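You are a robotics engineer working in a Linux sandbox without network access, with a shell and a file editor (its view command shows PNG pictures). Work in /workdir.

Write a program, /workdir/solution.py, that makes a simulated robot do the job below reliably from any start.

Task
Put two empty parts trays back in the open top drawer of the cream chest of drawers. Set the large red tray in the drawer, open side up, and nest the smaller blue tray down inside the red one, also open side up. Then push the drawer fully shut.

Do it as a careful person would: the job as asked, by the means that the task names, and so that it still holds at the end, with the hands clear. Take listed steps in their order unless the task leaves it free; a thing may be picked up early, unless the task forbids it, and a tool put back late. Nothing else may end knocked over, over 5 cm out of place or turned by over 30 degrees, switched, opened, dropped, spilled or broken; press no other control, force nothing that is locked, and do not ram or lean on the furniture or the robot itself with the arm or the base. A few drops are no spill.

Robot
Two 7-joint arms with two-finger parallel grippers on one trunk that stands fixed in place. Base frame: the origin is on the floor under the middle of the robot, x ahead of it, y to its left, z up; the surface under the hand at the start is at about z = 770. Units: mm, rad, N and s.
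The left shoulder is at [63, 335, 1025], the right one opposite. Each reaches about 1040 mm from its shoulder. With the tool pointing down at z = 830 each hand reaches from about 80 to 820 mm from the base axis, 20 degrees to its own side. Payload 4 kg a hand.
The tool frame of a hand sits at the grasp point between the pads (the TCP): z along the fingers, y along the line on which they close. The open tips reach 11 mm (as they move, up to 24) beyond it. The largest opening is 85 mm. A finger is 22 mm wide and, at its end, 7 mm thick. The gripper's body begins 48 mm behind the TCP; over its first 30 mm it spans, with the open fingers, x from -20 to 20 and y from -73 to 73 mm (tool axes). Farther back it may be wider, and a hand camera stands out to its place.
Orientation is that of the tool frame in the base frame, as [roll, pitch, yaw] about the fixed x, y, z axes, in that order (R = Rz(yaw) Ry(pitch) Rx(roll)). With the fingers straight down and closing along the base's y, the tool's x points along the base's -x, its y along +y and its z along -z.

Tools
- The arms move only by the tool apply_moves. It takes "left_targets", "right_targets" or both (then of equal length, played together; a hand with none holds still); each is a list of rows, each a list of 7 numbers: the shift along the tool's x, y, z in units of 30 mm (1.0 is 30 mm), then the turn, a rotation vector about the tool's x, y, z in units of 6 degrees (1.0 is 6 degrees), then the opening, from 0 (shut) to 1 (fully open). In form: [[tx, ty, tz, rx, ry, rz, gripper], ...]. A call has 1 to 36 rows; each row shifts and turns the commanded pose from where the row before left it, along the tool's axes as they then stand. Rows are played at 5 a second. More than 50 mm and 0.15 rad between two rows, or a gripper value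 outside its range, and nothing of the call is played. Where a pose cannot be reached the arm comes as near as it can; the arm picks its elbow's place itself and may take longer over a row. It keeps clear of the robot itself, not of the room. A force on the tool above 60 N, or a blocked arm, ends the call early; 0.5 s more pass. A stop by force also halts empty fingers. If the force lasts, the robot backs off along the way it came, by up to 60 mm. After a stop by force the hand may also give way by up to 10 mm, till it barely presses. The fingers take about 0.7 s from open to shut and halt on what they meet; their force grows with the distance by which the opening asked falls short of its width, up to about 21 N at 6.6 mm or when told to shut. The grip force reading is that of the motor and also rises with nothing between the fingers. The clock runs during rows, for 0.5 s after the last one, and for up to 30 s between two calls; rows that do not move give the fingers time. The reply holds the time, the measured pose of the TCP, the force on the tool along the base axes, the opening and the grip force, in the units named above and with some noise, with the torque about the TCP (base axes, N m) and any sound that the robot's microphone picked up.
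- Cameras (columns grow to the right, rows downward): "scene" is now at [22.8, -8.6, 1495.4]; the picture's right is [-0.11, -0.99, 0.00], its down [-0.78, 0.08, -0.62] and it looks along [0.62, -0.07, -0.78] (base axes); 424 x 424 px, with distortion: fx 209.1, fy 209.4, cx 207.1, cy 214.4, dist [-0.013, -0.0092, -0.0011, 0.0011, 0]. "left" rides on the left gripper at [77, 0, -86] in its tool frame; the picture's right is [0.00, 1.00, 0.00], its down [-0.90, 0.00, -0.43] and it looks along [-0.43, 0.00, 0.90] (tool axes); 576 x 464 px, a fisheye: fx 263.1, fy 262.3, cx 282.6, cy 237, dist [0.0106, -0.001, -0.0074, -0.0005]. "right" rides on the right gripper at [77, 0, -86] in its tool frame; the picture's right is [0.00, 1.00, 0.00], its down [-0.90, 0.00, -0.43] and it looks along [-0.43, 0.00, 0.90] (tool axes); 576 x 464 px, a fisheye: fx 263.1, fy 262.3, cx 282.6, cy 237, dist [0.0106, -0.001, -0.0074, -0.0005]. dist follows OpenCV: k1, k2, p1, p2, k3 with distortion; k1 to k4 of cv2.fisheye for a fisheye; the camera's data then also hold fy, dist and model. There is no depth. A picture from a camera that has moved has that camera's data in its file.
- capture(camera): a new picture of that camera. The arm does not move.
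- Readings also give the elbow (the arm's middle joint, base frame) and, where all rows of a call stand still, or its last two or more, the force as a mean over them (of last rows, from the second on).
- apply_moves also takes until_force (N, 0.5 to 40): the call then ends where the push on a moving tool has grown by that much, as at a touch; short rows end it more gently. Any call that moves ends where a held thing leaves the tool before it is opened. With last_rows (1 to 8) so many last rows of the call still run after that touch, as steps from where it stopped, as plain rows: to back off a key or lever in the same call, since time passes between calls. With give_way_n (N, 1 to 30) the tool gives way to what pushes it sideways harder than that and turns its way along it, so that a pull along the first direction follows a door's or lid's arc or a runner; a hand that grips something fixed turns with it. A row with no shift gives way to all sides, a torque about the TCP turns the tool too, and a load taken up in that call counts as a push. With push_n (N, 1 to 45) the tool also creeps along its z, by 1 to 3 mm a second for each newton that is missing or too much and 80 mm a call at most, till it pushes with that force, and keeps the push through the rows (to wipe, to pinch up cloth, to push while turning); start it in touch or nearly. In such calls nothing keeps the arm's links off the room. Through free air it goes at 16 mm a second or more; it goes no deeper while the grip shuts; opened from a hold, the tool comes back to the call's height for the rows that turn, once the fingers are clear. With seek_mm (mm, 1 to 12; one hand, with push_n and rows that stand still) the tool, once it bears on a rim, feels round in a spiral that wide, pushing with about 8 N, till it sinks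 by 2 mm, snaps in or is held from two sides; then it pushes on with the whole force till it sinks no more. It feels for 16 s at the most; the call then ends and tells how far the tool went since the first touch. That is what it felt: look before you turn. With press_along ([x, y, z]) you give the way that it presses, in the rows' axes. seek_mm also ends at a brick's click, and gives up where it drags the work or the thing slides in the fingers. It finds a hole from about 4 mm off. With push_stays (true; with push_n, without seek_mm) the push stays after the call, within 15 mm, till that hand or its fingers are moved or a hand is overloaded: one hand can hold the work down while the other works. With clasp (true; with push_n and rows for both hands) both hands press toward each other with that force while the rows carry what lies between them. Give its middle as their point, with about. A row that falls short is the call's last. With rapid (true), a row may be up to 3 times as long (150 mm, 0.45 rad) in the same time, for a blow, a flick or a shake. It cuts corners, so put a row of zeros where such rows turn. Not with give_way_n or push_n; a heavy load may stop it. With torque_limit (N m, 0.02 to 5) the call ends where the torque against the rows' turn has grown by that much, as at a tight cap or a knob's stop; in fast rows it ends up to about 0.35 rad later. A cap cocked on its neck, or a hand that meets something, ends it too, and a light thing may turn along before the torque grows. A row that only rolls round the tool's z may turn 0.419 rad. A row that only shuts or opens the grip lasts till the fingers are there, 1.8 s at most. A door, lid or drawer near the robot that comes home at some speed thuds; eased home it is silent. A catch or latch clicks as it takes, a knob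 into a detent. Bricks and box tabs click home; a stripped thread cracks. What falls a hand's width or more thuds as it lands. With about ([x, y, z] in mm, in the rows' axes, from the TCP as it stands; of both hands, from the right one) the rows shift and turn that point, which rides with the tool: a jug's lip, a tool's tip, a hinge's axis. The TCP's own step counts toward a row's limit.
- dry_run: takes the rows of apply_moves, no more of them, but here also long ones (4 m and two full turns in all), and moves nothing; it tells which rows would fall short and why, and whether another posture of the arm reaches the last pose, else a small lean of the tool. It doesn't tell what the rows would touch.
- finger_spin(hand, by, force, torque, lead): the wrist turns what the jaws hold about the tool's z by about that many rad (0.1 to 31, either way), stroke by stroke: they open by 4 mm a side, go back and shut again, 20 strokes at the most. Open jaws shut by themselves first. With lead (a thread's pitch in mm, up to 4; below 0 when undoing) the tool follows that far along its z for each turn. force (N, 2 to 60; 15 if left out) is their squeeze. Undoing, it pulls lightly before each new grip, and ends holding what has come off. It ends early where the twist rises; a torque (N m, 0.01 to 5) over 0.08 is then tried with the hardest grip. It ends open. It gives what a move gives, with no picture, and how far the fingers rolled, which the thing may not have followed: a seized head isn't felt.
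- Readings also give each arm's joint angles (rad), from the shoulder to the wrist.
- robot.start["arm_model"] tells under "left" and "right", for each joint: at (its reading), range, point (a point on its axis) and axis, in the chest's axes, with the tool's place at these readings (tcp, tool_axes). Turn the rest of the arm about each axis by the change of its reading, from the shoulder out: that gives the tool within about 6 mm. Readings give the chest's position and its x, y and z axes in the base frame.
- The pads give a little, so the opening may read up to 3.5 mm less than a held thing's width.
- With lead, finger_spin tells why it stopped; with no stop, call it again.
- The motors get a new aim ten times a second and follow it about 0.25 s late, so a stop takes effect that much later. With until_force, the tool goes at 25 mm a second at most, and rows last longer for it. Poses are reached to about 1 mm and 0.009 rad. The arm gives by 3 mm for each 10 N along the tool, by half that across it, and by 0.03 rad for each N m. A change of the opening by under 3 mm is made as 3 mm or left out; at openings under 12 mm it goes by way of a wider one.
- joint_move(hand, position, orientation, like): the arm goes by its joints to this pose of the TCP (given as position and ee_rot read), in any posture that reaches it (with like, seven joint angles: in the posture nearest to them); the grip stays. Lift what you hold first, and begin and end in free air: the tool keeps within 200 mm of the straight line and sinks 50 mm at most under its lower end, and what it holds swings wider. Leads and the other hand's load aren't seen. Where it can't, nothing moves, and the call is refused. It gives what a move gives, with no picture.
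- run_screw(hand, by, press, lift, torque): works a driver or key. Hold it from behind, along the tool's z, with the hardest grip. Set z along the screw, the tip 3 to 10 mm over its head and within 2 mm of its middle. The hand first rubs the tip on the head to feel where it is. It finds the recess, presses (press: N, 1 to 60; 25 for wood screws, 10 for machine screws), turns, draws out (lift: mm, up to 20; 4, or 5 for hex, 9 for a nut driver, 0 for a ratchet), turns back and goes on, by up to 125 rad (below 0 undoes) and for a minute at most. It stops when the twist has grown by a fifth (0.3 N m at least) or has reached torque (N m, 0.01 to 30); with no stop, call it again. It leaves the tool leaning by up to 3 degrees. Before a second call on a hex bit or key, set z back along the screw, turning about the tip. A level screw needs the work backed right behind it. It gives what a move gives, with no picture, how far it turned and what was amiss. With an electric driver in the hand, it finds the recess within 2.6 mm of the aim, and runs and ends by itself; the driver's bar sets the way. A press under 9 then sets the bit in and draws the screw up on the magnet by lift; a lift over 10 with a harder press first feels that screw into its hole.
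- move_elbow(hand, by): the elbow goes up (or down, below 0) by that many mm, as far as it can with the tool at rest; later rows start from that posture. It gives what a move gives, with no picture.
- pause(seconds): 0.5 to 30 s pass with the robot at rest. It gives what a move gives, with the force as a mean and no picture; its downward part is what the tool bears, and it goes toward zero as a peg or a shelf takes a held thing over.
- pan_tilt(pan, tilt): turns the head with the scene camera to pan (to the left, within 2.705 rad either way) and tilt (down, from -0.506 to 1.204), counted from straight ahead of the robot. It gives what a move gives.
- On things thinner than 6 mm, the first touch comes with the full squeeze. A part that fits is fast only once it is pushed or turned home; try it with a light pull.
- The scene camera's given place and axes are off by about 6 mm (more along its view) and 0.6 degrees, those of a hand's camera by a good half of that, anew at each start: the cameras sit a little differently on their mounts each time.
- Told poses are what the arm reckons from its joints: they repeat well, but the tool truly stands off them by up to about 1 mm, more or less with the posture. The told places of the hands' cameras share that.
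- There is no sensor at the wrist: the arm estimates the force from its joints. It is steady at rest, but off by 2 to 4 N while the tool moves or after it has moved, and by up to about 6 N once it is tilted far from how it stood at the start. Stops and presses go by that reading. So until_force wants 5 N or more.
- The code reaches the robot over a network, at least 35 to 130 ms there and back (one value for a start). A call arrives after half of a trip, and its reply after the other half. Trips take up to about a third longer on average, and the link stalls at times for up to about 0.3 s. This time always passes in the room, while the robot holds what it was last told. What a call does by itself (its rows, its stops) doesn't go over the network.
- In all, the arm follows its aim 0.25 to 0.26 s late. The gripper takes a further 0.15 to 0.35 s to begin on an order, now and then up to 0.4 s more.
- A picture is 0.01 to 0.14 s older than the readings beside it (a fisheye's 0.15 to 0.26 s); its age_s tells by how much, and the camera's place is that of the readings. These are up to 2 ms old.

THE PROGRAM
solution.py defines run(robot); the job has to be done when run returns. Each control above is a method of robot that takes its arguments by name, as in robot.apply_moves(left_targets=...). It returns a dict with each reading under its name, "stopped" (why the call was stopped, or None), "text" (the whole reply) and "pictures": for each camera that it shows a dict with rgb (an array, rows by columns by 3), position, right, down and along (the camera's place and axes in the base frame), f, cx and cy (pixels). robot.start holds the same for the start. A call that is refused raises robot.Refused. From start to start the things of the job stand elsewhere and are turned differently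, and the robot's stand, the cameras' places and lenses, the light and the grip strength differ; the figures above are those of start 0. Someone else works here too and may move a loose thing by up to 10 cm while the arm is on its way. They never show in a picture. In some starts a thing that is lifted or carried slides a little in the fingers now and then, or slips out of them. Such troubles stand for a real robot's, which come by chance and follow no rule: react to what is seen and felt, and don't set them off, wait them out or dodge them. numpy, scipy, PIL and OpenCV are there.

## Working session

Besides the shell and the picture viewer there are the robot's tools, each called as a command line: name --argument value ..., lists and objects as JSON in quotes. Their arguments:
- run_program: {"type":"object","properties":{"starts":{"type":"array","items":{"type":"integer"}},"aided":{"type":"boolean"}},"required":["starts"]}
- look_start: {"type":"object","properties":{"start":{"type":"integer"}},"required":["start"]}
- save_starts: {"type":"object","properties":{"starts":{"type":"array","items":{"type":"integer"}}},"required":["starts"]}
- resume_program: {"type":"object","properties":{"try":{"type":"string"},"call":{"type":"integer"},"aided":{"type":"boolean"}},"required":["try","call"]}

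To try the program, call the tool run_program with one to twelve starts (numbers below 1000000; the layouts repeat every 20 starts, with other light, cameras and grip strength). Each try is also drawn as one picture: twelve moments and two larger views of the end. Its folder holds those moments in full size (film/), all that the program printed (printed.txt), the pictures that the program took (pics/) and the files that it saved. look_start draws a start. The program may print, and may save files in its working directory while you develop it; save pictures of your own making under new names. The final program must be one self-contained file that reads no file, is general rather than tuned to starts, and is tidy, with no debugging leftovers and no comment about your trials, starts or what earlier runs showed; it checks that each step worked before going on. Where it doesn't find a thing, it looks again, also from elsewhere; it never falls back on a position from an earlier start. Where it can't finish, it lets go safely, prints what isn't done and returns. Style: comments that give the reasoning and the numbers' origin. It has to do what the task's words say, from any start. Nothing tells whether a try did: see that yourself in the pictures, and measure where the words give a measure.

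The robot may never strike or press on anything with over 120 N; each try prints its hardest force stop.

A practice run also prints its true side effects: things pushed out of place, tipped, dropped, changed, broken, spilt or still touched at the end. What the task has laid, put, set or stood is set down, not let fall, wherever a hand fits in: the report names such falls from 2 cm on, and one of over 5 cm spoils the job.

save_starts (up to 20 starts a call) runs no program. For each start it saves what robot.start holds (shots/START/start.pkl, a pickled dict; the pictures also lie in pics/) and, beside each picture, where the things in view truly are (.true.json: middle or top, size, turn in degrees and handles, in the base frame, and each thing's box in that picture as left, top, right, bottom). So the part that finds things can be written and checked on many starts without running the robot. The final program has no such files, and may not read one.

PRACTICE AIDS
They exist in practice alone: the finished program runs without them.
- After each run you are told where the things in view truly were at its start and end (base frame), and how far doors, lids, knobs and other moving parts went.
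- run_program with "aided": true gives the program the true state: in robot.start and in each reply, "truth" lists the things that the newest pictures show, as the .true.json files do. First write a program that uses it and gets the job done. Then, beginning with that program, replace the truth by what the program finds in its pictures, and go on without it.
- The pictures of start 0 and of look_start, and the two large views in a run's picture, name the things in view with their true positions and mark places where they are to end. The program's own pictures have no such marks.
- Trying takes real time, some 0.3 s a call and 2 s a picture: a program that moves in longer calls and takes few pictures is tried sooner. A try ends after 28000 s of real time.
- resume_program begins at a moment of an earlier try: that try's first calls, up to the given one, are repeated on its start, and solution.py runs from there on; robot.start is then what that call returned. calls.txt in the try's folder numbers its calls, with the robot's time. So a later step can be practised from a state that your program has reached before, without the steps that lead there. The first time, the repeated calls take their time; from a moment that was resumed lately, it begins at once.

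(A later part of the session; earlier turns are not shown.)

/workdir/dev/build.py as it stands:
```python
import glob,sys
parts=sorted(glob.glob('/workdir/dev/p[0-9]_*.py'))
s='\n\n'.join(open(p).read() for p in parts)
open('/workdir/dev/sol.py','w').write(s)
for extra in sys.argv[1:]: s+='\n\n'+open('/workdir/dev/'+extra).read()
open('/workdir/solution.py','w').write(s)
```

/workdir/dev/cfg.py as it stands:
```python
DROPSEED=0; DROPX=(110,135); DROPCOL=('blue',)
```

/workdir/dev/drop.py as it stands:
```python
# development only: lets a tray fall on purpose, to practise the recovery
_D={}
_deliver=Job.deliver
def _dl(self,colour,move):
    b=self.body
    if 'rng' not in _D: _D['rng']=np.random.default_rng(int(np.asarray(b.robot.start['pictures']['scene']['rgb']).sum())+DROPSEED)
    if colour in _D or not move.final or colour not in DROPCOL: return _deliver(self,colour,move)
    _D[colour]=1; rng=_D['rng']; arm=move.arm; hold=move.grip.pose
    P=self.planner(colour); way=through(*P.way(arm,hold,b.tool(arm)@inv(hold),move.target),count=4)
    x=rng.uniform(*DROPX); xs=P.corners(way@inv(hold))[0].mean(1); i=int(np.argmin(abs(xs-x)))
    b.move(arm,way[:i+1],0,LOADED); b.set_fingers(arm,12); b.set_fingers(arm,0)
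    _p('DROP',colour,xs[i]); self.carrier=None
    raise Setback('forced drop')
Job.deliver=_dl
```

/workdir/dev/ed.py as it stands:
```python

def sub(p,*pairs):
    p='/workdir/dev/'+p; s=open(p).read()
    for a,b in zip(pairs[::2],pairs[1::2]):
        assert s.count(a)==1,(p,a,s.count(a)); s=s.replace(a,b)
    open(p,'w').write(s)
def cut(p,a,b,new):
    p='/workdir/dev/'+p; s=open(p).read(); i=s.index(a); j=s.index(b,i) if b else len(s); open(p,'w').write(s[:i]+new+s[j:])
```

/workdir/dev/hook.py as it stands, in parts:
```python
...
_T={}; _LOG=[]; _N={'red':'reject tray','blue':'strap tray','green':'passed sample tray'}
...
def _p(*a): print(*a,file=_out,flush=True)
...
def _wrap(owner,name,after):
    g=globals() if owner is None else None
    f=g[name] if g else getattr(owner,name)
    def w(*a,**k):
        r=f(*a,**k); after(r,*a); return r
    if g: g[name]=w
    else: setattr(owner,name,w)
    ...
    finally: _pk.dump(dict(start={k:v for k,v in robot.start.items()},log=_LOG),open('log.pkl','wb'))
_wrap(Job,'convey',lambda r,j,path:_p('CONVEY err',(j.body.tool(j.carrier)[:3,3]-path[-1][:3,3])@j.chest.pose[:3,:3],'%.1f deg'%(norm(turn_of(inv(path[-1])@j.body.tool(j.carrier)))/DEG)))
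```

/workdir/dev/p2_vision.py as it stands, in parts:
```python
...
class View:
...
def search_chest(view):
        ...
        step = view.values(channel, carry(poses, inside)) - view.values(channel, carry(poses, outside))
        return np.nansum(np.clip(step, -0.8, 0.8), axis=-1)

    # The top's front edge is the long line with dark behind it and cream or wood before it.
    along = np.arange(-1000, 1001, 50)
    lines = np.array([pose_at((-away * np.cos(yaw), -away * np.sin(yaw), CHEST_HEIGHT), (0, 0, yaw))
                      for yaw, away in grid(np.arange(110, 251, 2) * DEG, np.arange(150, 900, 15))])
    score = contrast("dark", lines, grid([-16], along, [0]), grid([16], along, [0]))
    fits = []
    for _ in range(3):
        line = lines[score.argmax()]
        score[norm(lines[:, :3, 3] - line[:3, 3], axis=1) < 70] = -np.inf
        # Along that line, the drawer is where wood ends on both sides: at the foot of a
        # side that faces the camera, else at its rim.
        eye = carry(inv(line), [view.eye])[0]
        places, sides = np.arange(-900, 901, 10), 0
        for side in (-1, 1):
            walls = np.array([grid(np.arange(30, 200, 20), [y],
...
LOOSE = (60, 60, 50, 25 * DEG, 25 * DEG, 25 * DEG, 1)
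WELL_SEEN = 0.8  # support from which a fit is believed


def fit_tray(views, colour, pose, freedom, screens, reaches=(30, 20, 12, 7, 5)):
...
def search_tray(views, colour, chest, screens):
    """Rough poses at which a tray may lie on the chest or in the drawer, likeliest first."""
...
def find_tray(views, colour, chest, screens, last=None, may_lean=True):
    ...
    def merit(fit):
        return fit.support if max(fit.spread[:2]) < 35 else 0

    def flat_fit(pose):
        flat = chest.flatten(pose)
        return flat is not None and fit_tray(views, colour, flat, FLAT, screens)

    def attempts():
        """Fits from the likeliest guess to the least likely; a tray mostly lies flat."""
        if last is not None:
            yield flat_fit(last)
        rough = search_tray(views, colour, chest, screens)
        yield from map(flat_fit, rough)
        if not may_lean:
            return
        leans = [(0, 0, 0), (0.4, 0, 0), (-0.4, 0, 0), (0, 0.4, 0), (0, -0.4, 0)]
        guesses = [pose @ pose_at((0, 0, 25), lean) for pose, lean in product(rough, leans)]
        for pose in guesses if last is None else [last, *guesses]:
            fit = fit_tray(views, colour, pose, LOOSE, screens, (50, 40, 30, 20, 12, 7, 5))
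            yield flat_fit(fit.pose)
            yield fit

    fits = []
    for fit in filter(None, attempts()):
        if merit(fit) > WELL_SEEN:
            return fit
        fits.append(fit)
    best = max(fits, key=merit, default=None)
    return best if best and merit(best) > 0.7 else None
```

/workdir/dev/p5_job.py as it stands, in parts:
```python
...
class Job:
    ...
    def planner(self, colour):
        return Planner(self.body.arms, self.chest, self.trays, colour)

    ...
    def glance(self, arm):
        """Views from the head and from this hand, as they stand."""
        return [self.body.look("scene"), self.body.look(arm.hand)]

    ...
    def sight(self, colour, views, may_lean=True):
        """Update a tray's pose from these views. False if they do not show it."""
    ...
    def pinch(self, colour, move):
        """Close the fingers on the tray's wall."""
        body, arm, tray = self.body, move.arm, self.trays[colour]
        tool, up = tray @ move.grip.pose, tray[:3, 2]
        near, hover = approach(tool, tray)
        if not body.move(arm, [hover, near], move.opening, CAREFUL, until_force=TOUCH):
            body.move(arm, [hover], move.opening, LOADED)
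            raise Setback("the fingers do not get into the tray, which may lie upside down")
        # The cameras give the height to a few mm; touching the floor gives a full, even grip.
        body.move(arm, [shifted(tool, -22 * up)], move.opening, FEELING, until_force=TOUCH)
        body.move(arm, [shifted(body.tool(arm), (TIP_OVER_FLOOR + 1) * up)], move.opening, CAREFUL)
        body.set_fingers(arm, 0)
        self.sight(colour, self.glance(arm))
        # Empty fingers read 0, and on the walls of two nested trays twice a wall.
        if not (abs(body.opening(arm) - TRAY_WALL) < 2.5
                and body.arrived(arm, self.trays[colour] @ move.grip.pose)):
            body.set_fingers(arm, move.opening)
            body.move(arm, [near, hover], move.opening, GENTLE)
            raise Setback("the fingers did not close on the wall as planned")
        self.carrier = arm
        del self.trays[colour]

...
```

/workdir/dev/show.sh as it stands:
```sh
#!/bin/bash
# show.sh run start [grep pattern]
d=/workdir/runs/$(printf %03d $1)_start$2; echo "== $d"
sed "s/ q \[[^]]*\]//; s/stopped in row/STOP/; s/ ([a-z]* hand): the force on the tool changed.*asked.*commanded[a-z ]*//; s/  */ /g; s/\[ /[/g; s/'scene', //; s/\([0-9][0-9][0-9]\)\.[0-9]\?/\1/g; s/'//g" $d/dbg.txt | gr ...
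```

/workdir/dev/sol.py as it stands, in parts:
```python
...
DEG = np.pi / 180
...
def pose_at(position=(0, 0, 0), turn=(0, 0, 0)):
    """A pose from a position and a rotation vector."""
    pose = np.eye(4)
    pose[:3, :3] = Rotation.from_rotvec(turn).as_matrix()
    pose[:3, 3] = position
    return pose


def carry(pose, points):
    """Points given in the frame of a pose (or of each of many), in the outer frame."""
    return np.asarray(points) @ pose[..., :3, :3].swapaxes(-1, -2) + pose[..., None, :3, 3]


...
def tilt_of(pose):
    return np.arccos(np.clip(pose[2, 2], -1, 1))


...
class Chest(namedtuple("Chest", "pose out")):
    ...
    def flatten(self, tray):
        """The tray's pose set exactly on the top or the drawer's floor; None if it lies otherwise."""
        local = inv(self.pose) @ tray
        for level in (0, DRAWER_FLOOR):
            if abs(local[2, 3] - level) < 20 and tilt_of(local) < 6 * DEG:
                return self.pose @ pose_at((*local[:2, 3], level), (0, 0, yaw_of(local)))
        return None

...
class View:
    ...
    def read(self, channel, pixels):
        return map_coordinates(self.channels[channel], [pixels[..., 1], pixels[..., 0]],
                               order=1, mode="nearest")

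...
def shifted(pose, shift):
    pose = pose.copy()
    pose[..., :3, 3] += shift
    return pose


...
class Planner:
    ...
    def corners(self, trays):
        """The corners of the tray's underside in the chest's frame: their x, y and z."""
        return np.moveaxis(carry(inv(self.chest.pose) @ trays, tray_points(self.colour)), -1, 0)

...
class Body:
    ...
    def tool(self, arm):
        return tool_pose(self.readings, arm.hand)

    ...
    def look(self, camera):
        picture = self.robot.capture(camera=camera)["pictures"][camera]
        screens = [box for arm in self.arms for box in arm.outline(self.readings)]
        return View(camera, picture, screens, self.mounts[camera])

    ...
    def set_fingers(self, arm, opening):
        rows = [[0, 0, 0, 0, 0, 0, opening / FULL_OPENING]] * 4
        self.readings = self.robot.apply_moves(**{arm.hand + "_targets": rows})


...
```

run_program --starts '[32,33,34,35,36,37,38,39,46,47]'

```text
start 32: the program ran to its end; ended at 207 s after 102 calls; force stops 0; side effects: none; picture: runs/018_start32/film.png
truly, at the start (base frame, mm): reject tray middle [882.0, -288.0, 1016.0], turned -22.0 degrees; insole chest second column first drawer inside top [513.0, -181.0, 763.0], turned -174.0 degrees; strap tray middle [585.0, 304.0, 1011.0], turned 95.0 degrees; insole chest second column first drawer middle [485.0, -184.0, 821.0], slid to 300.0 (shut 0.0, open 420.0)
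truly, at the end (base frame, mm): reject tray middle [723.0, -188.0, 788.0], turned -84.0 degrees; strap tray middle [721.0, -193.0, 787.0], turned 95.0 degrees; insole chest second column first drawer middle [783.0, -154.0, 821.0], slid to -0.0 (shut 0.0, open 420.0)
truly, parts that move: insole chest second column first drawer slides from 0 (shut) to 420 (open) mm: 300 at the start, -0 to 300 on the way, -0 at the end; insole chest third column first drawer slides from 0 (shut) to 420 (open) mm: 0 at the start, 0 to 0 on the way, 0 at the end; insole chest second column second drawer slides from 0 (shut) to 420 (open) mm: 0 at the start, 0 to 0 on the way, 0 at the end; insole chest first column first drawer slides from 0 (shut) to 420 (open) mm: 0 at the start, 0 to 0 on the way, 0 at the end; insole chest first column second drawer slides from 0 (shut) to 420 (open) mm: 0 at the start, 0 to 0 on the way, 0 at the end
Done: the trays are nested in the drawer, and the drawer is shut.

start 33: the program ran to its end; ended at 209 s after 90 calls; force stops 0; side effects: none; picture: runs/018_start33/film.png
truly, at the start (base frame, mm): reject tray middle [717.0, -167.0, 1024.0], turned -166.0 degrees; insole chest second column first drawer inside top [489.0, -245.0, 771.0], turned 178.0 degrees; strap tray middle [903.0, 227.0, 1019.0], turned 48.0 degrees; insole chest second column first drawer middle [461.0, -244.0, 829.0], slid to 300.0 (shut 0.0, open 420.0)
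truly, at the end (base frame, mm): reject tray middle [698.0, -280.0, 796.0], turned 88.0 degrees; strap tray middle [695.0, -286.0, 795.0], turned 88.0 degrees; insole chest second column first drawer middle [761.0, -255.0, 829.0], slid to -0.0 (shut 0.0, open 420.0); passed sample tray middle [722.0, -706.0, 1019.0], turned 178.0 degrees
truly, parts that move: insole chest second column first drawer slides from 0 (shut) to 420 (open) mm: 300 at the start, -0 to 300 on the way, -0 at the end; insole chest second column second drawer slides from 0 (shut) to 420 (open) mm: 0 at the start, 0 to 0 on the way, 0 at the end; insole chest first column first drawer slides from 0 (shut) to 420 (open) mm: 0 at the start, 0 to 0 on the way, 0 at the end; insole chest first column second drawer slides from 0 (shut) to 420 (open) mm: 0 at the start, 0 to 0 on the way, 0 at the end
Done: the trays are nested in the drawer, and the drawer is shut.

start 34: the program ran to its end; ended at 170 s after 75 calls; force stops 0; side effects: none; picture: runs/018_start34/film.png
truly, at the start (base frame, mm): reject tray middle [751.0, -102.0, 1023.0], turned -97.0 degrees; insole chest second column first drawer inside top [475.0, -217.0, 770.0], turned 177.0 degrees; strap tray middle [746.0, 287.0, 1018.0], turned -52.0 degrees; insole chest second column first drawer middle [447.0, -215.0, 828.0], slid to 300.0 (shut 0.0, open 420.0)
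truly, at the end (base frame, mm): reject tray middle [687.0, -258.0, 795.0], turned -93.0 degrees; strap tray middle [685.0, -267.0, 794.0], turned -93.0 degrees; insole chest second column first drawer middle [746.0, -233.0, 828.0], slid to -0.0 (shut 0.0, open 420.0); passed sample tray middle [703.0, -594.0, 1018.0], turned 177.0 degrees
truly, parts that move: insole chest second column first drawer slides from 0 (shut) to 420 (open) mm: 300 at the start, -0 to 300 on the way, -0 at the end; insole chest first column first drawer slides from 0 (shut) to 420 (open) mm: 0 at the start, 0 to 0 on the way, 0 at the end; insole chest first column second drawer slides from 0 (shut) to 420 (open) mm: 0 at the start, 0 to 0 on the way, 0 at the end
Done: the trays are nested in the drawer, and the drawer is shut.

start 35: the program ran to its end; ended at 172 s after 76 calls; force stops 0; side effects: none; picture: runs/018_start35/film.png
truly, at the start (base frame, mm): reject tray middle [788.0, -282.0, 1024.0], turned 162.0 degrees; insole chest second column first drawer inside top [476.0, -190.0, 771.0], turned -178.0 degrees; strap tray middle [607.0, 273.0, 1019.0], turned 108.0 degrees; insole chest second column first drawer middle [447.0, -191.0, 829.0], slid to 300.0 (shut 0.0, open 420.0)
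truly, at the end (base frame, mm): reject tray middle [685.0, -208.0, 796.0], turned 93.0 degrees; strap tray middle [683.0, -214.0, 795.0], turned 93.0 degrees; insole chest second column first drawer middle [747.0, -178.0, 829.0], slid to -0.0 (shut 0.0, open 420.0); passed sample tray middle [750.0, -748.0, 1019.0], turned -178.0 degrees
truly, parts that move: insole chest second column first drawer slides from 0 (shut) to 420 (open) mm: 300 at the start, -0 to 300 on the way, -0 at the end; insole chest first column first drawer slides from 0 (shut) to 420 (open) mm: 0 at the start, 0 to 0 on the way, 0 at the end
Done: the trays are nested in the drawer, and the drawer is shut.

start 36: the program ran to its end; ended at 170 s after 74 calls; force stops 0; side effects: none; picture: runs/018_start36/film.png
truly, at the start (base frame, mm): reject tray middle [689.0, -237.0, 1015.0], turned -126.0 degrees; insole chest second column first drawer inside top [464.0, -167.0, 762.0], turned 178.0 degrees; strap tray middle [727.0, 144.0, 1010.0], turned 25.0 degrees; insole chest second column first drawer middle [436.0, -166.0, 820.0], slid to 300.0 (shut 0.0, open 420.0)
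truly, at the end (base frame, mm): reject tray middle [675.0, -154.0, 787.0], turned -92.0 degrees; insole chest second column first drawer inside top [764.0, -176.0, 762.0], turned 178.0 degrees; strap tray middle [674.0, -156.0, 786.0], turned -92.0 degrees; insole chest second column first drawer middle [735.0, -175.0, 820.0], slid to -0.0 (shut 0.0, open 420.0); passed sample tray middle [697.0, -740.0, 1010.0], turned 178.0 degrees
truly, parts that move: insole chest second column first drawer slides from 0 (shut) to 420 (open) mm: 300 at the start, -0 to 300 on the way, -0 at the end; insole chest third column first drawer slides from 0 (shut) to 420 (open) mm: 0 at the start, 0 to 0 on the way, 0 at the end; insole chest first column first drawer slides from 0 (shut) to 420 (open) mm: 0 at the start, 0 to 0 on the way, 0 at the end
Done: the trays are nested in the drawer, and the drawer is shut.

start 37: the program ran to its end; ended at 179 s after 77 calls; force stops 0; side effects: none; picture: runs/018_start37/film.png
truly, at the start (base frame, mm): reject tray middle [747.0, -425.0, 1031.0], turned -57.0 degrees; insole chest second column first drawer inside top [479.0, -182.0, 778.0], turned -176.0 degrees; strap tray middle [779.0, 172.0, 1026.0], turned 100.0 degrees; insole chest second column first drawer middle [451.0, -184.0, 836.0], slid to 300.0 (shut 0.0, open 420.0)
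truly, at the end (base frame, mm): reject tray middle [689.0, -199.0, 803.0], turned -87.0 degrees; strap tray middle [683.0, -208.0, 802.0], turned 93.0 degrees; insole chest second column first drawer middle [751.0, -165.0, 836.0], slid to -0.0 (shut 0.0, open 420.0)
truly, parts that move: insole chest second column first drawer slides from 0 (shut) to 420 (open) mm: 300 at the start, -0 to 300 on the way, -0 at the end; insole chest third column first drawer slides from 0 (shut) to 420 (open) mm: 0 at the start, 0 to 0 on the way, 0 at the end; insole chest first column first drawer slides from 0 (shut) to 420 (open) mm: 0 at the start, 0 to 0 on the way, 0 at the end; insole chest first column second drawer slides from 0 (shut) to 420 (open) mm: 0 at the start, 0 to 0 on the way, 0 at the end
Done: the trays are nested in the drawer, and the drawer is shut.

start 38: the program ran to its end; ended at 210 s after 99 calls; force stops 0; side effects: none; picture: runs/018_start38/film.png
truly, at the start (base frame, mm): reject tray middle [755.0, -123.0, 1030.0], turned -176.0 degrees; insole chest second column first drawer inside top [409.0, -4.0, 777.0], turned -177.0 degrees; strap tray middle [589.0, 160.0, 1025.0], turned -84.0 degrees; insole chest second column first drawer middle [381.0, -6.0, 836.0], slid to 300.0 (shut 0.0, open 420.0)
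truly, at the end (base frame, mm): reject tray middle [620.0, -19.0, 802.0], turned 93.0 degrees; insole chest second column first drawer inside top [709.0, 11.0, 777.0], turned -177.0 degrees; strap tray middle [620.0, -23.0, 801.0], turned -87.0 degrees; insole chest second column first drawer middle [680.0, 10.0, 836.0], slid to -0.0 (shut 0.0, open 420.0); passed sample tray middle [691.0, -594.0, 1025.0], turned -177.0 degrees; insole chest first column first drawer middle [655.0, 497.0, 836.0], slid to 0.0 (shut 0.0, open 420.0); insole chest third column first drawer middle [706.0, -478.0, 836.0], slid to 0.0 (shut 0.0, open 420.0)
truly, parts that move: insole chest second column first drawer slides from 0 (shut) to 420 (open) mm: 300 at the start, -0 to 300 on the way, -0 at the end; insole chest first column first drawer slides from 0 (shut) to 420 (open) mm: 0 at the start, 0 to 0 on the way, 0 at the end; insole chest third column first drawer slides from 0 (shut) to 420 (open) mm: 0 at the start, 0 to 0 on the way, 0 at the end
Trying again: the tray slipped out of the fingers.
Trying again: the tray slipped out of the fingers.
Done: the trays are nested in the drawer, and the drawer is shut.

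start 39: the program ran to its end; ended at 161 s after 72 calls; force stops 0; side effects: none; picture: runs/018_start39/film.png
truly, at the start (base frame, mm): reject tray middle [838.0, -241.0, 1027.0], turned 121.0 degrees; insole chest second column first drawer inside top [659.0, -377.0, 774.0], turned -141.0 degrees; strap tray middle [576.0, 44.0, 1022.0], turned 143.0 degrees; insole chest second column first drawer middle [637.0, -395.0, 832.0], slid to 300.0 (shut 0.0, open 420.0)
truly, at the end (base frame, mm): strap tray middle [840.0, -272.0, 798.0], turned 129.0 degrees; insole chest second column first drawer middle [869.0, -205.0, 832.0], slid to -0.0 (shut 0.0, open 420.0)
truly, parts that move: insole chest second column first drawer slides from 0 (shut) to 420 (open) mm: 300 at the start, -0 to 300 on the way, -0 at the end; insole chest first column first drawer slides from 0 (shut) to 420 (open) mm: 0 at the start, 0 to 0 on the way, 0 at the end; insole chest second column second drawer slides from 0 (shut) to 420 (open) mm: 0 at the start, 0 to 0 on the way, 0 at the end; insole chest first column second drawer slides from 0 (shut) to 420 (open) mm: 0 at the start, 0 to 0 on the way, 0 at the end
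Done: the trays are nested in the drawer, and the drawer is shut.

start 46: the program ran to its end; ended at 196 s after 95 calls; force stops 0; side effects: none; picture: runs/018_start46/film.png
truly, at the start (base frame, mm): reject tray middle [810.0, -237.0, 1028.0], turned -49.0 degrees; insole chest second column first drawer inside top [711.0, -337.0, 775.0], turned -138.0 degrees; strap tray middle [573.0, 294.0, 1023.0], turned 172.0 degrees; insole chest second column first drawer middle [690.0, -356.0, 833.0], slid to 300.0 (shut 0.0, open 420.0)
truly, at the end (base frame, mm): strap tray middle [891.0, -222.0, 799.0], turned 132.0 degrees; insole chest second column first drawer middle [914.0, -156.0, 833.0], slid to -0.0 (shut 0.0, open 420.0)
truly, parts that move: insole chest second column first drawer slides from 0 (shut) to 420 (open) mm: 300 at the start, -0 to 300 on the way, -0 at the end; insole chest first column first drawer slides from 0 (shut) to 420 (open) mm: 0 at the start, 0 to 0 on the way, 0 at the end; insole chest second column second drawer slides from 0 (shut) to 420 (open) mm: 0 at the start, 0 to 0 on the way, 0 at the end; insole chest first column second drawer slides from 0 (shut) to 420 (open) mm: 0 at the start, 0 to 0 on the way, 0 at the end
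Done: the trays are nested in the drawer, and the drawer is shut.

start 47: the program ran to its end; ended at 203 s after 93 calls; force stops 0; side effects: none; picture: runs/018_start47/film.png
truly, at the start (base frame, mm): reject tray middle [834.0, -80.0, 1016.0], turned -165.0 degrees; insole chest second column first drawer inside top [746.0, -338.0, 763.0], turned -137.0 degrees; strap tray middle [511.0, 171.0, 1011.0], turned -54.0 degrees; insole chest second column first drawer middle [725.0, -357.0, 821.0], slid to 300.0 (shut 0.0, open 420.0)
truly, at the end (base frame, mm): reject tray middle [920.0, -210.0, 788.0], turned 134.0 degrees; strap tray middle [924.0, -211.0, 787.0], turned -46.0 degrees; insole chest second column first drawer middle [943.0, -151.0, 821.0], slid to -0.0 (shut 0.0, open 420.0)
truly, parts that move: insole chest second column first drawer slides from 0 (shut) to 420 (open) mm: 300 at the start, -0 to 300 on the way, -0 at the end; insole chest second column second drawer slides from 0 (shut) to 420 (open) mm: 0 at the start, 0 to 0 on the way, 0 at the end; insole chest first column first drawer slides from 0 (shut) to 420 (open) mm: 0 at the start, 0 to 0 on the way, 0 at the end; insole chest first column second drawer slides from 0 (shut) to 420 (open) mm: 0 at the start, 0 to 0 on the way, 0 at the end
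Done: the trays are nested in the drawer, and the drawer is shut.
```

```bash
cd /workdir; for d in runs/018*; do grep -h CONVEY $d/dbg.txt | sed 's/CONVEY err//; s/  */ /g; s/ deg//' | tr '\n' ' '; echo; done; dev/show.sh 18 38 "PLAN|SETBACK|thud|left the" 100; for s in 32 33 34 35 36 37 38 39 46 47; do dev/show.sh 18 $s "find red" 100 | tail -3 | cut -d']' -f2- | tr '\n' '|'; echo; done; grep -c "green.*'scene', 'scene'.*None" runs/018_start*/dbg.txt | cut -d: -f2 | tr '\n' ' '; grep -h "stopped" runs/018*/dbg.txt | awk '{print $5}' | sort | uniq -c
```

```text
 [-0.8 -0.6 0.9] 0.2  [ 0.3 1.2 -0.5] 0.2  [-0.7 -0.1 1.5] 0.2  [ 1.7 0.7 -1.2] 0.2  [ 1.4 -0.4 -0.6] 0.2  [-0.5 0.5 0.7] 0.2 
 [-0.2 -0.4 0.5] 0.4  [ 1.4 -0.5 0.6] 0.3  [0.5 0.2 0. ] 0.4  [-0.6 0.6 -0. ] 0.4  [ 1.5 -0.9 -1.3] 0.2  [-0.3 -0.1 -0.1] 0.2 
 [ 0.3 -0.7 -0.3] 0.4  [-0.9 0.5 -1.1] 0.2  [-2. 0.5 -0.9] 0.2  [0. 0.2 0.5] 0.1 
 [ 0.6 -0.4 -0.1] 0.4  [-0.1 -0. 0. ] 0.3  [ 2.9 -0. 0.8] 0.2  [-0.5 -1.5 -0.9] 0.2 
 [-0.9 0.3 0.2] 0.3  [ 0.2 -0.9 -1.4] 0.4  [ 1. -0. -1.1] 0.1  [-0.4 0.2 -0.1] 0.3 
 [ 0.1 -0.3 0.3] 0.4  [-1. 0.6 0.1] 0.3  [-0.8 0.3 -0.6] 0.3  [-0.6 0.4 -0.3] 0.3 
 [-0.7 -0.3 -1.3] 0.2  [ 0.9 -0.2 0.2] 0.3  [ 0.3 1. -0.9] 0.2  [-0.2 -2. 0.2] 0.4 
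 [-0. -0.4 -0.2] 0.3  [-0.2 -1.1 -0.7] 0.2  [ 0.2 -0. 1.2] 0.2  [-1.8 -0.1 0.1] 0.2 
 [-0.4 -0.2 -0.3] 0.2  [-0.9 -0.3 -1. ] 0.2  [-0.5 -0.1 0.3] 0.3  [-0.3 0.3 0.7] 0.4  [ 0.9 -0.4 -1.6] 0.4  [-0.5 0.8 0.8] 0.6 
 [-0. 0.2 -0.2] 0.2  [ 0.6 0. -0.6] 0.4  [-1. 0.7 0. ] 0.3  [ 0.6 -0.3 -0.5] 0.4  [-0.1 -0.5 -0.6] 0.3  [ 0. -0.1 0.1] 0.4 
== /workdir/runs/018_start38
PLAN red right w0 lean10 s0 op44 final (131,24,-90)
PLAN blue left w2 lean0 s0 op44 final (129,31,90)
 #49 t102 l 10 [568 237 1104] F [2. 1.6 -0.6] op 0.0 STOP 5 (left hand): the held thing left the too
SETBACK the tray slipped out of the fingers
PLAN blue left w2 lean0 s0 op44 final (129,31,90)
 #62 t122 l 10 [558 141 1102] F [1.3 0.5 -0.4] op 0.0 STOP 8 (left hand): the held thing left the to
SETBACK the tray slipped out of the fingers
PLAN blue left w2 lean0 s0 op44 final (129,31,90)
 at [420 -218 789 ] yaw -85 tilt 0.0 sup 0.97| at [421 -217 787] yaw -85 tilt 0.0 sup 0.97| at [420 -217 786] yaw -85 tilt 0.0 sup 1.00|
 at [393 -270 789] yaw 88 tilt 0.0 sup 1.00| at [393 -270 788] yaw 88 tilt 0.0 sup 0.98| at [394 -269 787] yaw 88 tilt 0.0 sup 1.00|
 at [383 -243 797] yaw -92 tilt 0.0 sup 0.72| at [384 -242 795] yaw -93 tilt 0.0 sup 0.98| at [384 -242 795 ] yaw -93 tilt 0.0 sup 1.00|
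 at [378 -221 794] yaw -87 tilt 0.0 sup 1.00| at [379 -219 792] yaw -87 tilt 0.0 sup 0.97| at [380 -220 792] yaw -87 tilt 0.0 sup 1.00|
 at [375 -142 783] yaw -92 tilt 0.0 sup 0.98| at [375 -142 784] yaw -92 tilt 0.0 sup 0.97| at [375 -139 783] yaw -92 tilt 0.0 sup 1.00|
 at [378 -221 804] yaw -86 tilt 0.0 sup 0.97| at [381 -219 799] yaw -86 tilt 0.0 sup 0.98| at [381 -219 799] yaw -86 tilt 0.0 sup 1.00|
 at [319 -32.4 798] yaw 93 tilt 0.0 sup 1.00| at [318 -33.9 800] yaw 93 tilt 0.0 sup 0.98| at [319 -35.3 799] yaw 93 tilt 0.0 sup 1.00|
 at [605 -457 789] yaw -51 tilt 0.0 sup 1.00| at [605 -457 790] yaw -51 tilt 0.0 sup 0.96| at [607 -457 790 ] yaw -51 tilt 0.0 sup 0.96|
 at [664 -418 798] yaw -48 tilt 0.0 sup 1.00| at [662 -419 799] yaw -48 tilt 0.0 sup 0.96| at [662 -419 798] yaw -48 tilt 0.0 sup 0.97|
 at [700 -415 787] yaw -46 tilt 0.0 sup 0.71| at [699 -416 788] yaw -46 tilt 0.0 sup 0.92| at [700 -416 787] yaw -46 tilt 0.0 sup 0.93|
0 0 0 0 0 0 0 0 0 0      10 15
      1 20
     10 40
     50 7
      2 [
```

```bash
cd /workdir && python3 - <<'E'
s=open('dev/drop.py').read()
s=s.replace("_p('DROP',colour,xs[i]);","b.look('scene'); t=_T[_N[colour]]; _p('DROP',colour,round(xs[i]),carry(inv(self.chest.pose),[t['centre']])[0],'tilt',t['tilt']);")
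open('dev/drop.py','w').write(s)
E
echo "DROPSEED=1; DROPX=(-10,105); DROPCOL=('red','blue')" > dev/cfg.py; python3 dev/build.py hook.py cfg.py drop.py
```

```text
(no output)
```

run_program --starts '[2,3,4,5,9,14,16,19]' --aided true

```text
start 2: the program ran to its end; ended at 466 s after 201 calls; force stops 0; side effects: none; picture: runs/019_start2/film.png
truly, at the start (base frame, mm): reject tray middle [695.0, -157.0, 1016.0], turned 94.0 degrees; insole chest second column first drawer inside top [489.0, -24.0, 763.0], turned 173.0 degrees; strap tray middle [767.0, 174.0, 1011.0], turned -26.0 degrees; insole chest second column first drawer middle [460.0, -21.0, 821.0], slid to 300.0 (shut 0.0, open 420.0)
truly, at the end (base frame, mm): reject tray middle [691.0, -66.0, 788.0], turned 84.0 degrees; strap tray middle [688.0, -71.0, 787.0], turned -96.0 degrees; insole chest second column first drawer middle [758.0, -57.0, 821.0], slid to -0.0 (shut 0.0, open 420.0); passed sample tray middle [665.0, -648.0, 1011.0], turned 173.0 degrees; insole chest third column first drawer middle [700.0, -541.0, 821.0], slid to 0.0 (shut 0.0, open 420.0)
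truly, parts that move: insole chest second column first drawer slides from 0 (shut) to 420 (open) mm: 300 at the start, -0 to 300 on the way, -0 at the end; insole chest third column first drawer slides from 0 (shut) to 420 (open) mm: 0 at the start, 0 to 0 on the way, 0 at the end; insole chest second column second drawer slides from 0 (shut) to 420 (open) mm: 0 at the start, 0 to 0 on the way, 0 at the end; insole chest first column first drawer slides from 0 (shut) to 420 (open) mm: 0 at the start, 0 to 0 on the way, 0 at the end
Trying again: forced drop.
Trying again: forced drop.
Trying again: the fingers do not get into the tray, which may lie upside down.
Trying again: the fingers did not close on the wall as planned.
Done: the trays are nested in the drawer, and the drawer is shut.

start 3: the program ran to its end; ended at 420 s after 171 calls; force stops 0; side effects: done tray tipped; done tray was dropped, not set down; picture: runs/019_start3/film.png
truly, at the start (base frame, mm): reject tray middle [786.0, -329.0, 1033.0], turned 102.0 degrees; insole chest second column first drawer inside top [470.0, -167.0, 780.0], turned -176.0 degrees; strap tray middle [619.0, -29.0, 1028.0], turned 1.0 degrees; insole chest second column first drawer middle [442.0, -169.0, 838.0], slid to 300.0 (shut 0.0, open 420.0)
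truly, at the end (base frame, mm): reject tray middle [378.0, -150.0, 805.0], turned 93.0 degrees; insole chest second column first drawer inside top [470.0, -167.0, 780.0], turned -176.0 degrees; strap tray middle [378.0, -147.0, 804.0], turned 91.0 degrees; insole chest second column first drawer middle [442.0, -169.0, 838.0], slid to 300.0 (shut 0.0, open 420.0); passed sample tray middle [757.0, -744.0, 1028.0], turned -176.0 degrees
truly, parts that move: insole chest second column first drawer slides from 0 (shut) to 420 (open) mm: 300 at the start, 300 to 300 on the way, 300 at the end; insole chest first column first drawer slides from 0 (shut) to 420 (open) mm: 0 at the start, 0 to 0 on the way, 0 at the end
Trying again: forced drop.
Trying again: forced drop.
Trying again: the fingers do not get into the tray, which may lie upside down.
Trying again: the fingers do not get into the tray, which may lie upside down.
Trying again: the fingers do not get into the tray, which may lie upside down.
Trying again: the fingers do not get into the tray, which may lie upside down.
Not done (the fingers do not get into the tray, which may lie upside down): the blue tray is not put away, the drawer is not shut.

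start 4: the program ran to its end; ended at 360 s after 157 calls; force stops 0; side effects: done tray was dropped, not set down; picture: runs/019_start4/film.png
truly, at the start (base frame, mm): reject tray middle [672.0, -268.0, 1025.0], turned -53.0 degrees; insole chest second column first drawer inside top [469.0, -166.0, 772.0], turned -177.0 degrees; strap tray middle [640.0, 295.0, 1020.0], turned -143.0 degrees; insole chest second column first drawer middle [441.0, -167.0, 830.0], slid to 300.0 (shut 0.0, open 420.0)
truly, at the end (base frame, mm): reject tray middle [674.0, -136.0, 797.0], turned -87.0 degrees; strap tray middle [674.0, -133.0, 796.0], turned -87.0 degrees; insole chest second column first drawer middle [740.0, -152.0, 830.0], slid to -0.0 (shut 0.0, open 420.0)
truly, parts that move: insole chest second column first drawer slides from 0 (shut) to 420 (open) mm: 300 at the start, -0 to 300 on the way, -0 at the end; insole chest first column first drawer slides from 0 (shut) to 420 (open) mm: 0 at the start, 0 to 0 on the way, 0 at the end
Trying again: forced drop.
Trying again: forced drop.
Done: the trays are nested in the drawer, and the drawer is shut.

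start 5: the program ran to its end; ended at 296 s after 116 calls; force stops 0; side effects: reject tray tipped; reject tray was dropped, not set down; picture: runs/019_start5/film.png
truly, at the start (base frame, mm): reject tray middle [721.0, -201.0, 1033.0], turned 128.0 degrees; insole chest second column first drawer inside top [437.0, -42.0, 780.0], turned 177.0 degrees; strap tray middle [692.0, 265.0, 1028.0], turned -57.0 degrees; insole chest second column first drawer middle [409.0, -40.0, 839.0], slid to 300.0 (shut 0.0, open 420.0); passed sample tray middle [654.0, -598.0, 1028.0], turned 177.0 degrees
truly, at the end (base frame, mm): reject tray middle [365.0, -55.0, 880.0], turned 90.0 degrees; insole chest second column first drawer inside top [437.0, -42.0, 780.0], turned 177.0 degrees; strap tray middle [692.0, 265.0, 1028.0], turned -57.0 degrees; insole chest second column first drawer middle [409.0, -40.0, 839.0], slid to 300.0 (shut 0.0, open 420.0); passed sample tray middle [654.0, -598.0, 1028.0], turned 177.0 degrees; insole chest third column first drawer middle [679.0, -546.0, 839.0], slid to 0.0 (shut 0.0, open 420.0)
truly, parts that move: insole chest second column first drawer slides from 0 (shut) to 420 (open) mm: 300 at the start, 300 to 300 on the way, 300 at the end; insole chest third column first drawer slides from 0 (shut) to 420 (open) mm: 0 at the start, 0 to 0 on the way, 0 at the end; insole chest second column second drawer slides from 0 (shut) to 420 (open) mm: 0 at the start, 0 to 0 on the way, 0 at the end; insole chest first column first drawer slides from 0 (shut) to 420 (open) mm: 0 at the start, 0 to 0 on the way, 0 at the end
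Trying again: forced drop.
Trying again: the red tray is no longer in sight.
Trying again: the right hand did not get to its pose.
Trying again: the red tray is no longer in sight.
Not done (no hand can take the red tray where it lies): the red tray is not put away, the blue tray is not put away, the drawer is not shut.

start 9: the program ran to its end; ended at 288 s after 115 calls; force stops 0; side effects: reject tray tipped; reject tray was dropped, not set down; picture: runs/019_start9/film.png
truly, at the start (base frame, mm): reject tray middle [804.0, -180.0, 1034.0], turned 51.0 degrees; insole chest second column first drawer inside top [486.0, -145.0, 781.0], turned -173.0 degrees; strap tray middle [633.0, 150.0, 1029.0], turned -179.0 degrees; insole chest second column first drawer middle [458.0, -148.0, 839.0], slid to 300.0 (shut 0.0, open 420.0)
truly, at the end (base frame, mm): 
truly, parts that move: insole chest second column first drawer slides from 0 (shut) to 420 (open) mm: 300 at the start, 300 to 300.1 on the way, 300.1 at the end; insole chest third column first drawer slides from 0 (shut) to 420 (open) mm: 0 at the start, 0 to 0 on the way, 0 at the end
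Trying again: forced drop.
Trying again: the fingers do not get into the tray, which may lie upside down.
Trying again: the fingers do not get into the tray, which may lie upside down.
Trying again: the fingers do not get into the tray, which may lie upside down.
Trying again: the fingers do not get into the tray, which may lie upside down.
Not done (the fingers do not get into the tray, which may lie upside down): the red tray is not put away, the blue tray is not put away, the drawer is not shut.

start 14: the program ran to its end; ended at 401 s after 166 calls; force stops 0; side effects: done tray was dropped, not set down; picture: runs/019_start14/film.png
truly, at the start (base frame, mm): reject tray middle [751.0, -102.0, 1022.0], turned -97.0 degrees; insole chest second column first drawer inside top [475.0, -217.0, 769.0], turned 177.0 degrees; strap tray middle [746.0, 287.0, 1017.0], turned -52.0 degrees; insole chest second column first drawer middle [447.0, -215.0, 827.0], slid to 300.0 (shut 0.0, open 420.0)
truly, at the end (base frame, mm): reject tray middle [680.0, -255.0, 794.0], turned -92.0 degrees; strap tray middle [680.0, -261.0, 793.0], turned -93.0 degrees; insole chest second column first drawer middle [746.0, -233.0, 827.0], slid to -0.0 (shut 0.0, open 420.0); passed sample tray middle [703.0, -594.0, 1017.0], turned 177.0 degrees
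truly, parts that move: insole chest second column first drawer slides from 0 (shut) to 420 (open) mm: 300 at the start, -0 to 300 on the way, -0 at the end; insole chest first column first drawer slides from 0 (shut) to 420 (open) mm: 0 at the start, 0 to 0 on the way, 0 at the end
Trying again: forced drop.
Trying again: forced drop.
Trying again: the fingers did not close on the wall as planned.
Done: the trays are nested in the drawer, and the drawer is shut.

start 16: the program ran to its end; ended at 297 s after 121 calls; force stops 0; side effects: reject tray tipped; reject tray was dropped, not set down; picture: runs/019_start16/film.png
truly, at the start (base frame, mm): reject tray middle [689.0, -237.0, 1016.0], turned -126.0 degrees; insole chest second column first drawer inside top [464.0, -167.0, 764.0], turned 178.0 degrees; strap tray middle [727.0, 144.0, 1011.0], turned 25.0 degrees; insole chest second column first drawer middle [436.0, -166.0, 822.0], slid to 300.0 (shut 0.0, open 420.0)
truly, at the end (base frame, mm): reject tray middle [345.0, -190.0, 788.0], turned -94.0 degrees; insole chest second column first drawer inside top [464.0, -167.0, 764.0], turned 178.0 degrees; strap tray middle [727.0, 144.0, 1011.0], turned 25.0 degrees; insole chest second column first drawer middle [435.0, -166.0, 822.0], slid to 300.0 (shut 0.0, open 420.0); passed sample tray middle [697.0, -740.0, 1011.0], turned 178.0 degrees
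truly, parts that move: insole chest second column first drawer slides from 0 (shut) to 420 (open) mm: 300 at the start, 300 to 300 on the way, 300 at the end; insole chest third column first drawer slides from 0 (shut) to 420 (open) mm: 0 at the start, 0 to 0 on the way, 0 at the end
Trying again: forced drop.
Trying again: the fingers do not get into the tray, which may lie upside down.
Trying again: the fingers do not get into the tray, which may lie upside down.
Trying again: the fingers do not get into the tray, which may lie upside down.
Trying again: the fingers do not get into the tray, which may lie upside down.
Not done (the fingers do not get into the tray, which may lie upside down): the red tray is not put away, the blue tray is not put away, the drawer is not shut.

start 19: the program ran to its end; ended at 340 s after 152 calls; force stops 0; side effects: done tray tipped; done tray was dropped, not set down; picture: runs/019_start19/film.png
truly, at the start (base frame, mm): reject tray middle [838.0, -241.0, 1035.0], turned 121.0 degrees; insole chest second column first drawer inside top [659.0, -377.0, 782.0], turned -141.0 degrees; strap tray middle [576.0, 44.0, 1030.0], turned 143.0 degrees; insole chest second column first drawer middle [637.0, -395.0, 840.0], slid to 300.0 (shut 0.0, open 420.0); insole chest first column first drawer middle [560.0, 172.0, 840.0], slid to 0.0 (shut 0.0, open 420.0)
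truly, at the end (base frame, mm): 
truly, parts that move: insole chest second column first drawer slides from 0 (shut) to 420 (open) mm: 300 at the start, 300 to 300 on the way, 300 at the end; insole chest first column first drawer slides from 0 (shut) to 420 (open) mm: 0 at the start, 0 to 0 on the way, 0 at the end; insole chest second column second drawer slides from 0 (shut) to 420 (open) mm: 0 at the start, 0 to 0 on the way, 0 at the end; insole chest first column second drawer slides from 0 (shut) to 420 (open) mm: 0 at the start, 0 to 0 on the way, 0 at the end
Trying again: forced drop.
Trying again: forced drop.
Trying again: the fingers do not get into the tray, which may lie upside down.
Trying again: the fingers do not get into the tray, which may lie upside down.
Trying again: the fingers do not get into the tray, which may lie upside down.
Trying again: the fingers do not get into the tray, which may lie upside down.
Not done (the fingers do not get into the tray, which may lie upside down): the blue tray is not put away, the drawer is not shut.
```

```bash
cd /workdir && grep -H DROP runs/019*/dbg.txt | sed 's/runs.019_//; s/.dbg.txt//'; dev/show.sh 19 2 "PLAN|DROP|SETBACK" 100; dev/show.sh 19 4 "PLAN|DROP|SETBACK" 100 | tail -3; dev/show.sh 19 14 "PLAN|DROP|SETBACK" 100 | tail -5
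```

```text
start14:DROP red -13 [  91.6   43.3 -198.9] tilt 0
start14:DROP blue 86 [ 134.7   43.7 -176.9] tilt 10
start16:DROP red 40 [ 157.7   19.  -202.3] tilt 180
start19:DROP red 100 [  26.4   13.7 -195.2] tilt 0
start19:DROP blue 54 [ 145.3   25.9 -196.2] tilt 180
start2:DROP red 88 [  46.1   59.  -196.2] tilt 0
start2:DROP blue -1 [  96.    18.3 -172.2] tilt 20
start3:DROP red 69 [52.  24.  17.8] tilt 60
start3:DROP blue 70 [ 129.   -26.9 -205.2] tilt 180
start4:DROP red 6 [ 86.9 -36.7 -42.4] tilt 43
start4:DROP blue 86 [ 132.2  -33.  -198.4] tilt 0
start5:DROP red 41 [ 108.7   14.4 -124.7] tilt 90
start9:DROP red -5 [ 100.2   41.6 -209.5] tilt 180
== /workdir/runs/019_start2
PLAN red right w2 lean20 s0 op44 final (129,24,89)
DROP red 88 [46.1 59. -196] tilt 0
SETBACK forced drop
PLAN red right w2 lean-10 s0 op44 final (129,24,89)
PLAN blue left w2 lean0 s0 op44 final (129,28,89)
PLAN blue left w3 lean30 s0 op44 spot (-174,-159,157)
PLAN blue left w2 lean0 s0 op44 final (129,28,89)
DROP blue -1 [96. 18.3 -172] tilt 20
SETBACK forced drop
PLAN blue right w3 lean0 s0 op44 spot (-125,160,89)
PLAN blue right w2 lean0 s0 op16 final (129,28,89)
PLAN blue right w2 lean0 s0 op16 final (129,28,89)
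SETBACK the fingers do not get into the tray, which may lie upside down
PLAN blue right w2 lean0 s0 op16 final (131,23,90)
SETBACK the fingers did not close on the wall as planned
PLAN blue right w2 lean0 s0 op16 final (131,23,90)
PLAN blue right w2 lean0 s44 op44 final (131,23,90)
DROP blue 86 [132 -33. -198] tilt 0
SETBACK forced drop
PLAN blue right w0 lean-10 s-19 op16 final (135,-30,90)
PLAN blue left w2 lean10 s0 op44 final (129,33,90)
PLAN none
PLAN blue left w2 lean0 s0 op16 final (131,29,90)
SETBACK the fingers did not close on the wall as planned
PLAN blue left w2 lean0 s0 op16 final (131,29,91)
```

```bash
cd /workdir && for a in "19 2" "19 14" "11 9"; do dev/show.sh $a . 125 | grep -B7 "SETBACK the fingers did not"; done; dev/show.sh 19 2 . 125 | grep -B4 "SETBACK the fingers do not"
```

```text
 #144 t330 r 14 7 [432 86.4 828] F [-0.1 -0.3 0.4] op 16.0 
 #145 t332 r 18 7 [436 86.8 819] F [-1.6 -0.5 1.7] op 16.0 STOP 8
 #146 t333 r 3 [434 86.5 823] F [0.5 -0.5 -1.6] op 16.0 
 #147 t335 r 4 [434 86.5 823] F [0.6 -0.7 -1.4] op 3.9 
find blue [right] at [437 -40.6 778] yaw -96 tilt 0.0 ERR [10.4 -3.6 -34.8] yaw 0.3 truetilt 19 sup 0.90
 #150 t338 r 4 [434 86.5 823] F [0.3 0.3 -1. ] op 16.0 
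 #151 t340 r 7 [414 90.1 878] F [-1.7 -0.8 -2.1] op 16.0 
SETBACK the fingers did not close on the wall as planned
 #114 t278 l 14 7 [367 -113 817] F [-0.7 0. 0.6] op 16.0 
 #115 t280 l 18 7 [367 -113 814] F [0.1 1.6 1.3] op 16.0 STOP 5
 #116 t281 l 4 [367 -113 819] F [-0.4 1.8 -0.2] op 16.0 
 #117 t283 l 4 [367 -113 819] F [-0.5 1.7 -0.3] op 4.0 
find blue [left] at [372 -237 784] yaw -88 tilt 0.0 ERR [-2.3 -0.1 -8.5] yaw 0.3 truetilt 0 sup 1.00
 #120 t285 l 4 [367 -113 819] F [-0.4 1.8 -0.1] op 16.0 
 #121 t287 l 7 [366 -113 871 ] F [-1.1 1.3 -1.4] op 16.0 
SETBACK the fingers did not close on the wall as planned
 #64 t154 l 14 7 [510 149 1062] F [0.5 -0.6 1.4] op 44.1 
 #65 t158 l 17 7 [510 149 1030] F [2.3 0.4 1.4] op 44.1 STOP 17
 #66 t160 l 3 [510 149 1035] F [0.3 0.4 -0.6] op 44.1 
 #67 t162 l 4 [510 149 1034] F [0.4 0.6 -0.5] op 0.0 
find blue [left] None
 #70 t164 l 4 [510 149 1034] F [0.4 0.7 -0.5] op 44.1 
 #71 t167 l 9 [509 149 1118 ] F [-0.7 -0.6 -0.5] op 44.1 
SETBACK the fingers did not close on the wall as planned
 #120 t268 r 13 7 [445 80.4 859] F [0.3 0. -0.7] op 16.0 
find blue [right] at [428 -33.9 776] yaw -96 tilt 0.0 ERR [1.3 2.1 -35.1] yaw 0.0 truetilt 20 sup 0.80
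 #123 t271 r 15 7 [440 88.3 824] F [0. -0.9 0.9] op 16.0 STOP 12
 #124 t273 r 4 [441 88.1 858] F [1.7 -0.9 -1.1] op 16.0 
SETBACK the fingers do not get into the tray, which may lie upside down
```

```bash
cd /workdir && cat > /tmp/e.py <<'E'
import sys; sys.path.insert(0,'/workdir/dev')
from ed import *
cut('p2_vision.py','    def attempts():','    fits = []\n    for fit in filter','''    def loose_fits(pose):
        fit = fit_tray(views, colour, pose, LOOSE, screens, (50, 40, 30, 20, 12, 7, 5))
        return flat_fit(fit.pose), fit

    def attempts():
        """Fits from the likeliest guess to the least likely; a tray mostly lies flat."""
        if last is not None:
            yield from loose_fits(last) if chest.flatten(last) is None else [flat_fit(last)]
        rough = search_tray(views, colour, chest, screens)
        yield from map(flat_fit, rough)
        if may_lean:
            leans = [(0, 0, 0), (0.4, 0, 0), (-0.4, 0, 0), (0, 0.4, 0), (0, -0.4, 0)]
            for pose, lean in product(rough, leans):
                yield from loose_fits(pose @ pose_at((0, 0, 25), lean))

''')
sub('p5_job.py','''        body.set_fingers(arm, 0)
        self.sight(colour, self.glance(arm))
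''','''        body.set_fingers(arm, 0)
        if abs(self.planner(colour).corners(tray)[2]).max() < 1:  # then this is the top's true height
            felt = body.tool(arm)[2, 3] - tool[2, 3]
            self.chest = self.chest._replace(pose=shifted(self.chest.pose, (0, 0, felt)))
        self.sight(colour, self.glance(arm))
''')
E
python3 /tmp/e.py; cat >> dev/hook.py <<'E'
_wrap(Job,'pinch',lambda r,j,*a:_p('LEVEL %.1f'%j.chest.pose[2,3], 'err %.1f'%(j.chest.pose[2,3]-_T['chest'][2,3]) if 'chest' in _T else ''))
E
echo "DROPSEED=2; DROPX=(-200,-20); DROPCOL=('red','blue')" > dev/cfg.py; python3 dev/build.py hook.py cfg.py drop.py; grep -h "^find \(red\|blue\)" runs/01[6-9]*/dbg.txt | grep -o "tilt [0-9.]* ERR.*" | python3 -c "
import sys,re,collections
C=collections.Counter()
for l in sys.stdin:
    t=float(l.split()[1]); tt=float(re.search(r'truetilt (\S+)',l)[1]); s=float(l.split()[-1]); e=[float(x) for x in re.search(r'\[(.*)\]',l)[1].split()]
    good=max(abs(e[0]),abs(e[1]))<15 and abs(t-min(tt,180-tt))<7
    C[('flat' if t<.05 else 'loose','good' if good else 'BAD',round(s*20)/20)]+=1
for k in sorted(C): print(k,C[k])"
```

```text
('flat', 'BAD', 0.8) 6
('flat', 'BAD', 0.85) 3
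('flat', 'BAD', 0.9) 1
('flat', 'BAD', 1.0) 18
('flat', 'good', 0.7) 1
('flat', 'good', 0.75) 1
('flat', 'good', 0.85) 3
('flat', 'good', 0.9) 5
('flat', 'good', 0.95) 40
('flat', 'good', 1.0) 467
('loose', 'BAD', 0.75) 1
('loose', 'BAD', 0.8) 8
('loose', 'BAD', 1.0) 1
('loose', 'good', 0.95) 3
('loose', 'good', 1.0) 6
```

```bash
cd /workdir && cat > /tmp/e.py <<'E'
import sys; sys.path.insert(0,'/workdir/dev')
from ed import *
sub('p2_vision.py','''WELL_SEEN = 0.8  # support from which a fit is believed
''','''# A true fit in good view has a support near 1; in shade or half hidden it may have less.
SURELY_SEEN, FAIRLY_SEEN = 0.92, 0.7
''','if merit(fit) > WELL_SEEN:','if merit(fit) > SURELY_SEEN:',
'''    best = max(fits, key=merit, default=None)
    return best if best and merit(best) > 0.7 else None''','''    # A leaning fit has more freedom to match by chance, so it has to be clearly better.
    best = max(fits, key=lambda fit: merit(fit) - 0.05 * (tilt_of(fit.pose) > DEG), default=None)
    return best if best and merit(best) > FAIRLY_SEEN else None''')
sub('p5_job.py','''        self.sight(colour, self.glance(arm))
        # Empty''','''        self.sight(colour, self.glance(arm), may_lean=False)
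        # Empty''')
E
python3 /tmp/e.py; python3 dev/build.py hook.py cfg.py drop.py
```

```text
(no output)
```

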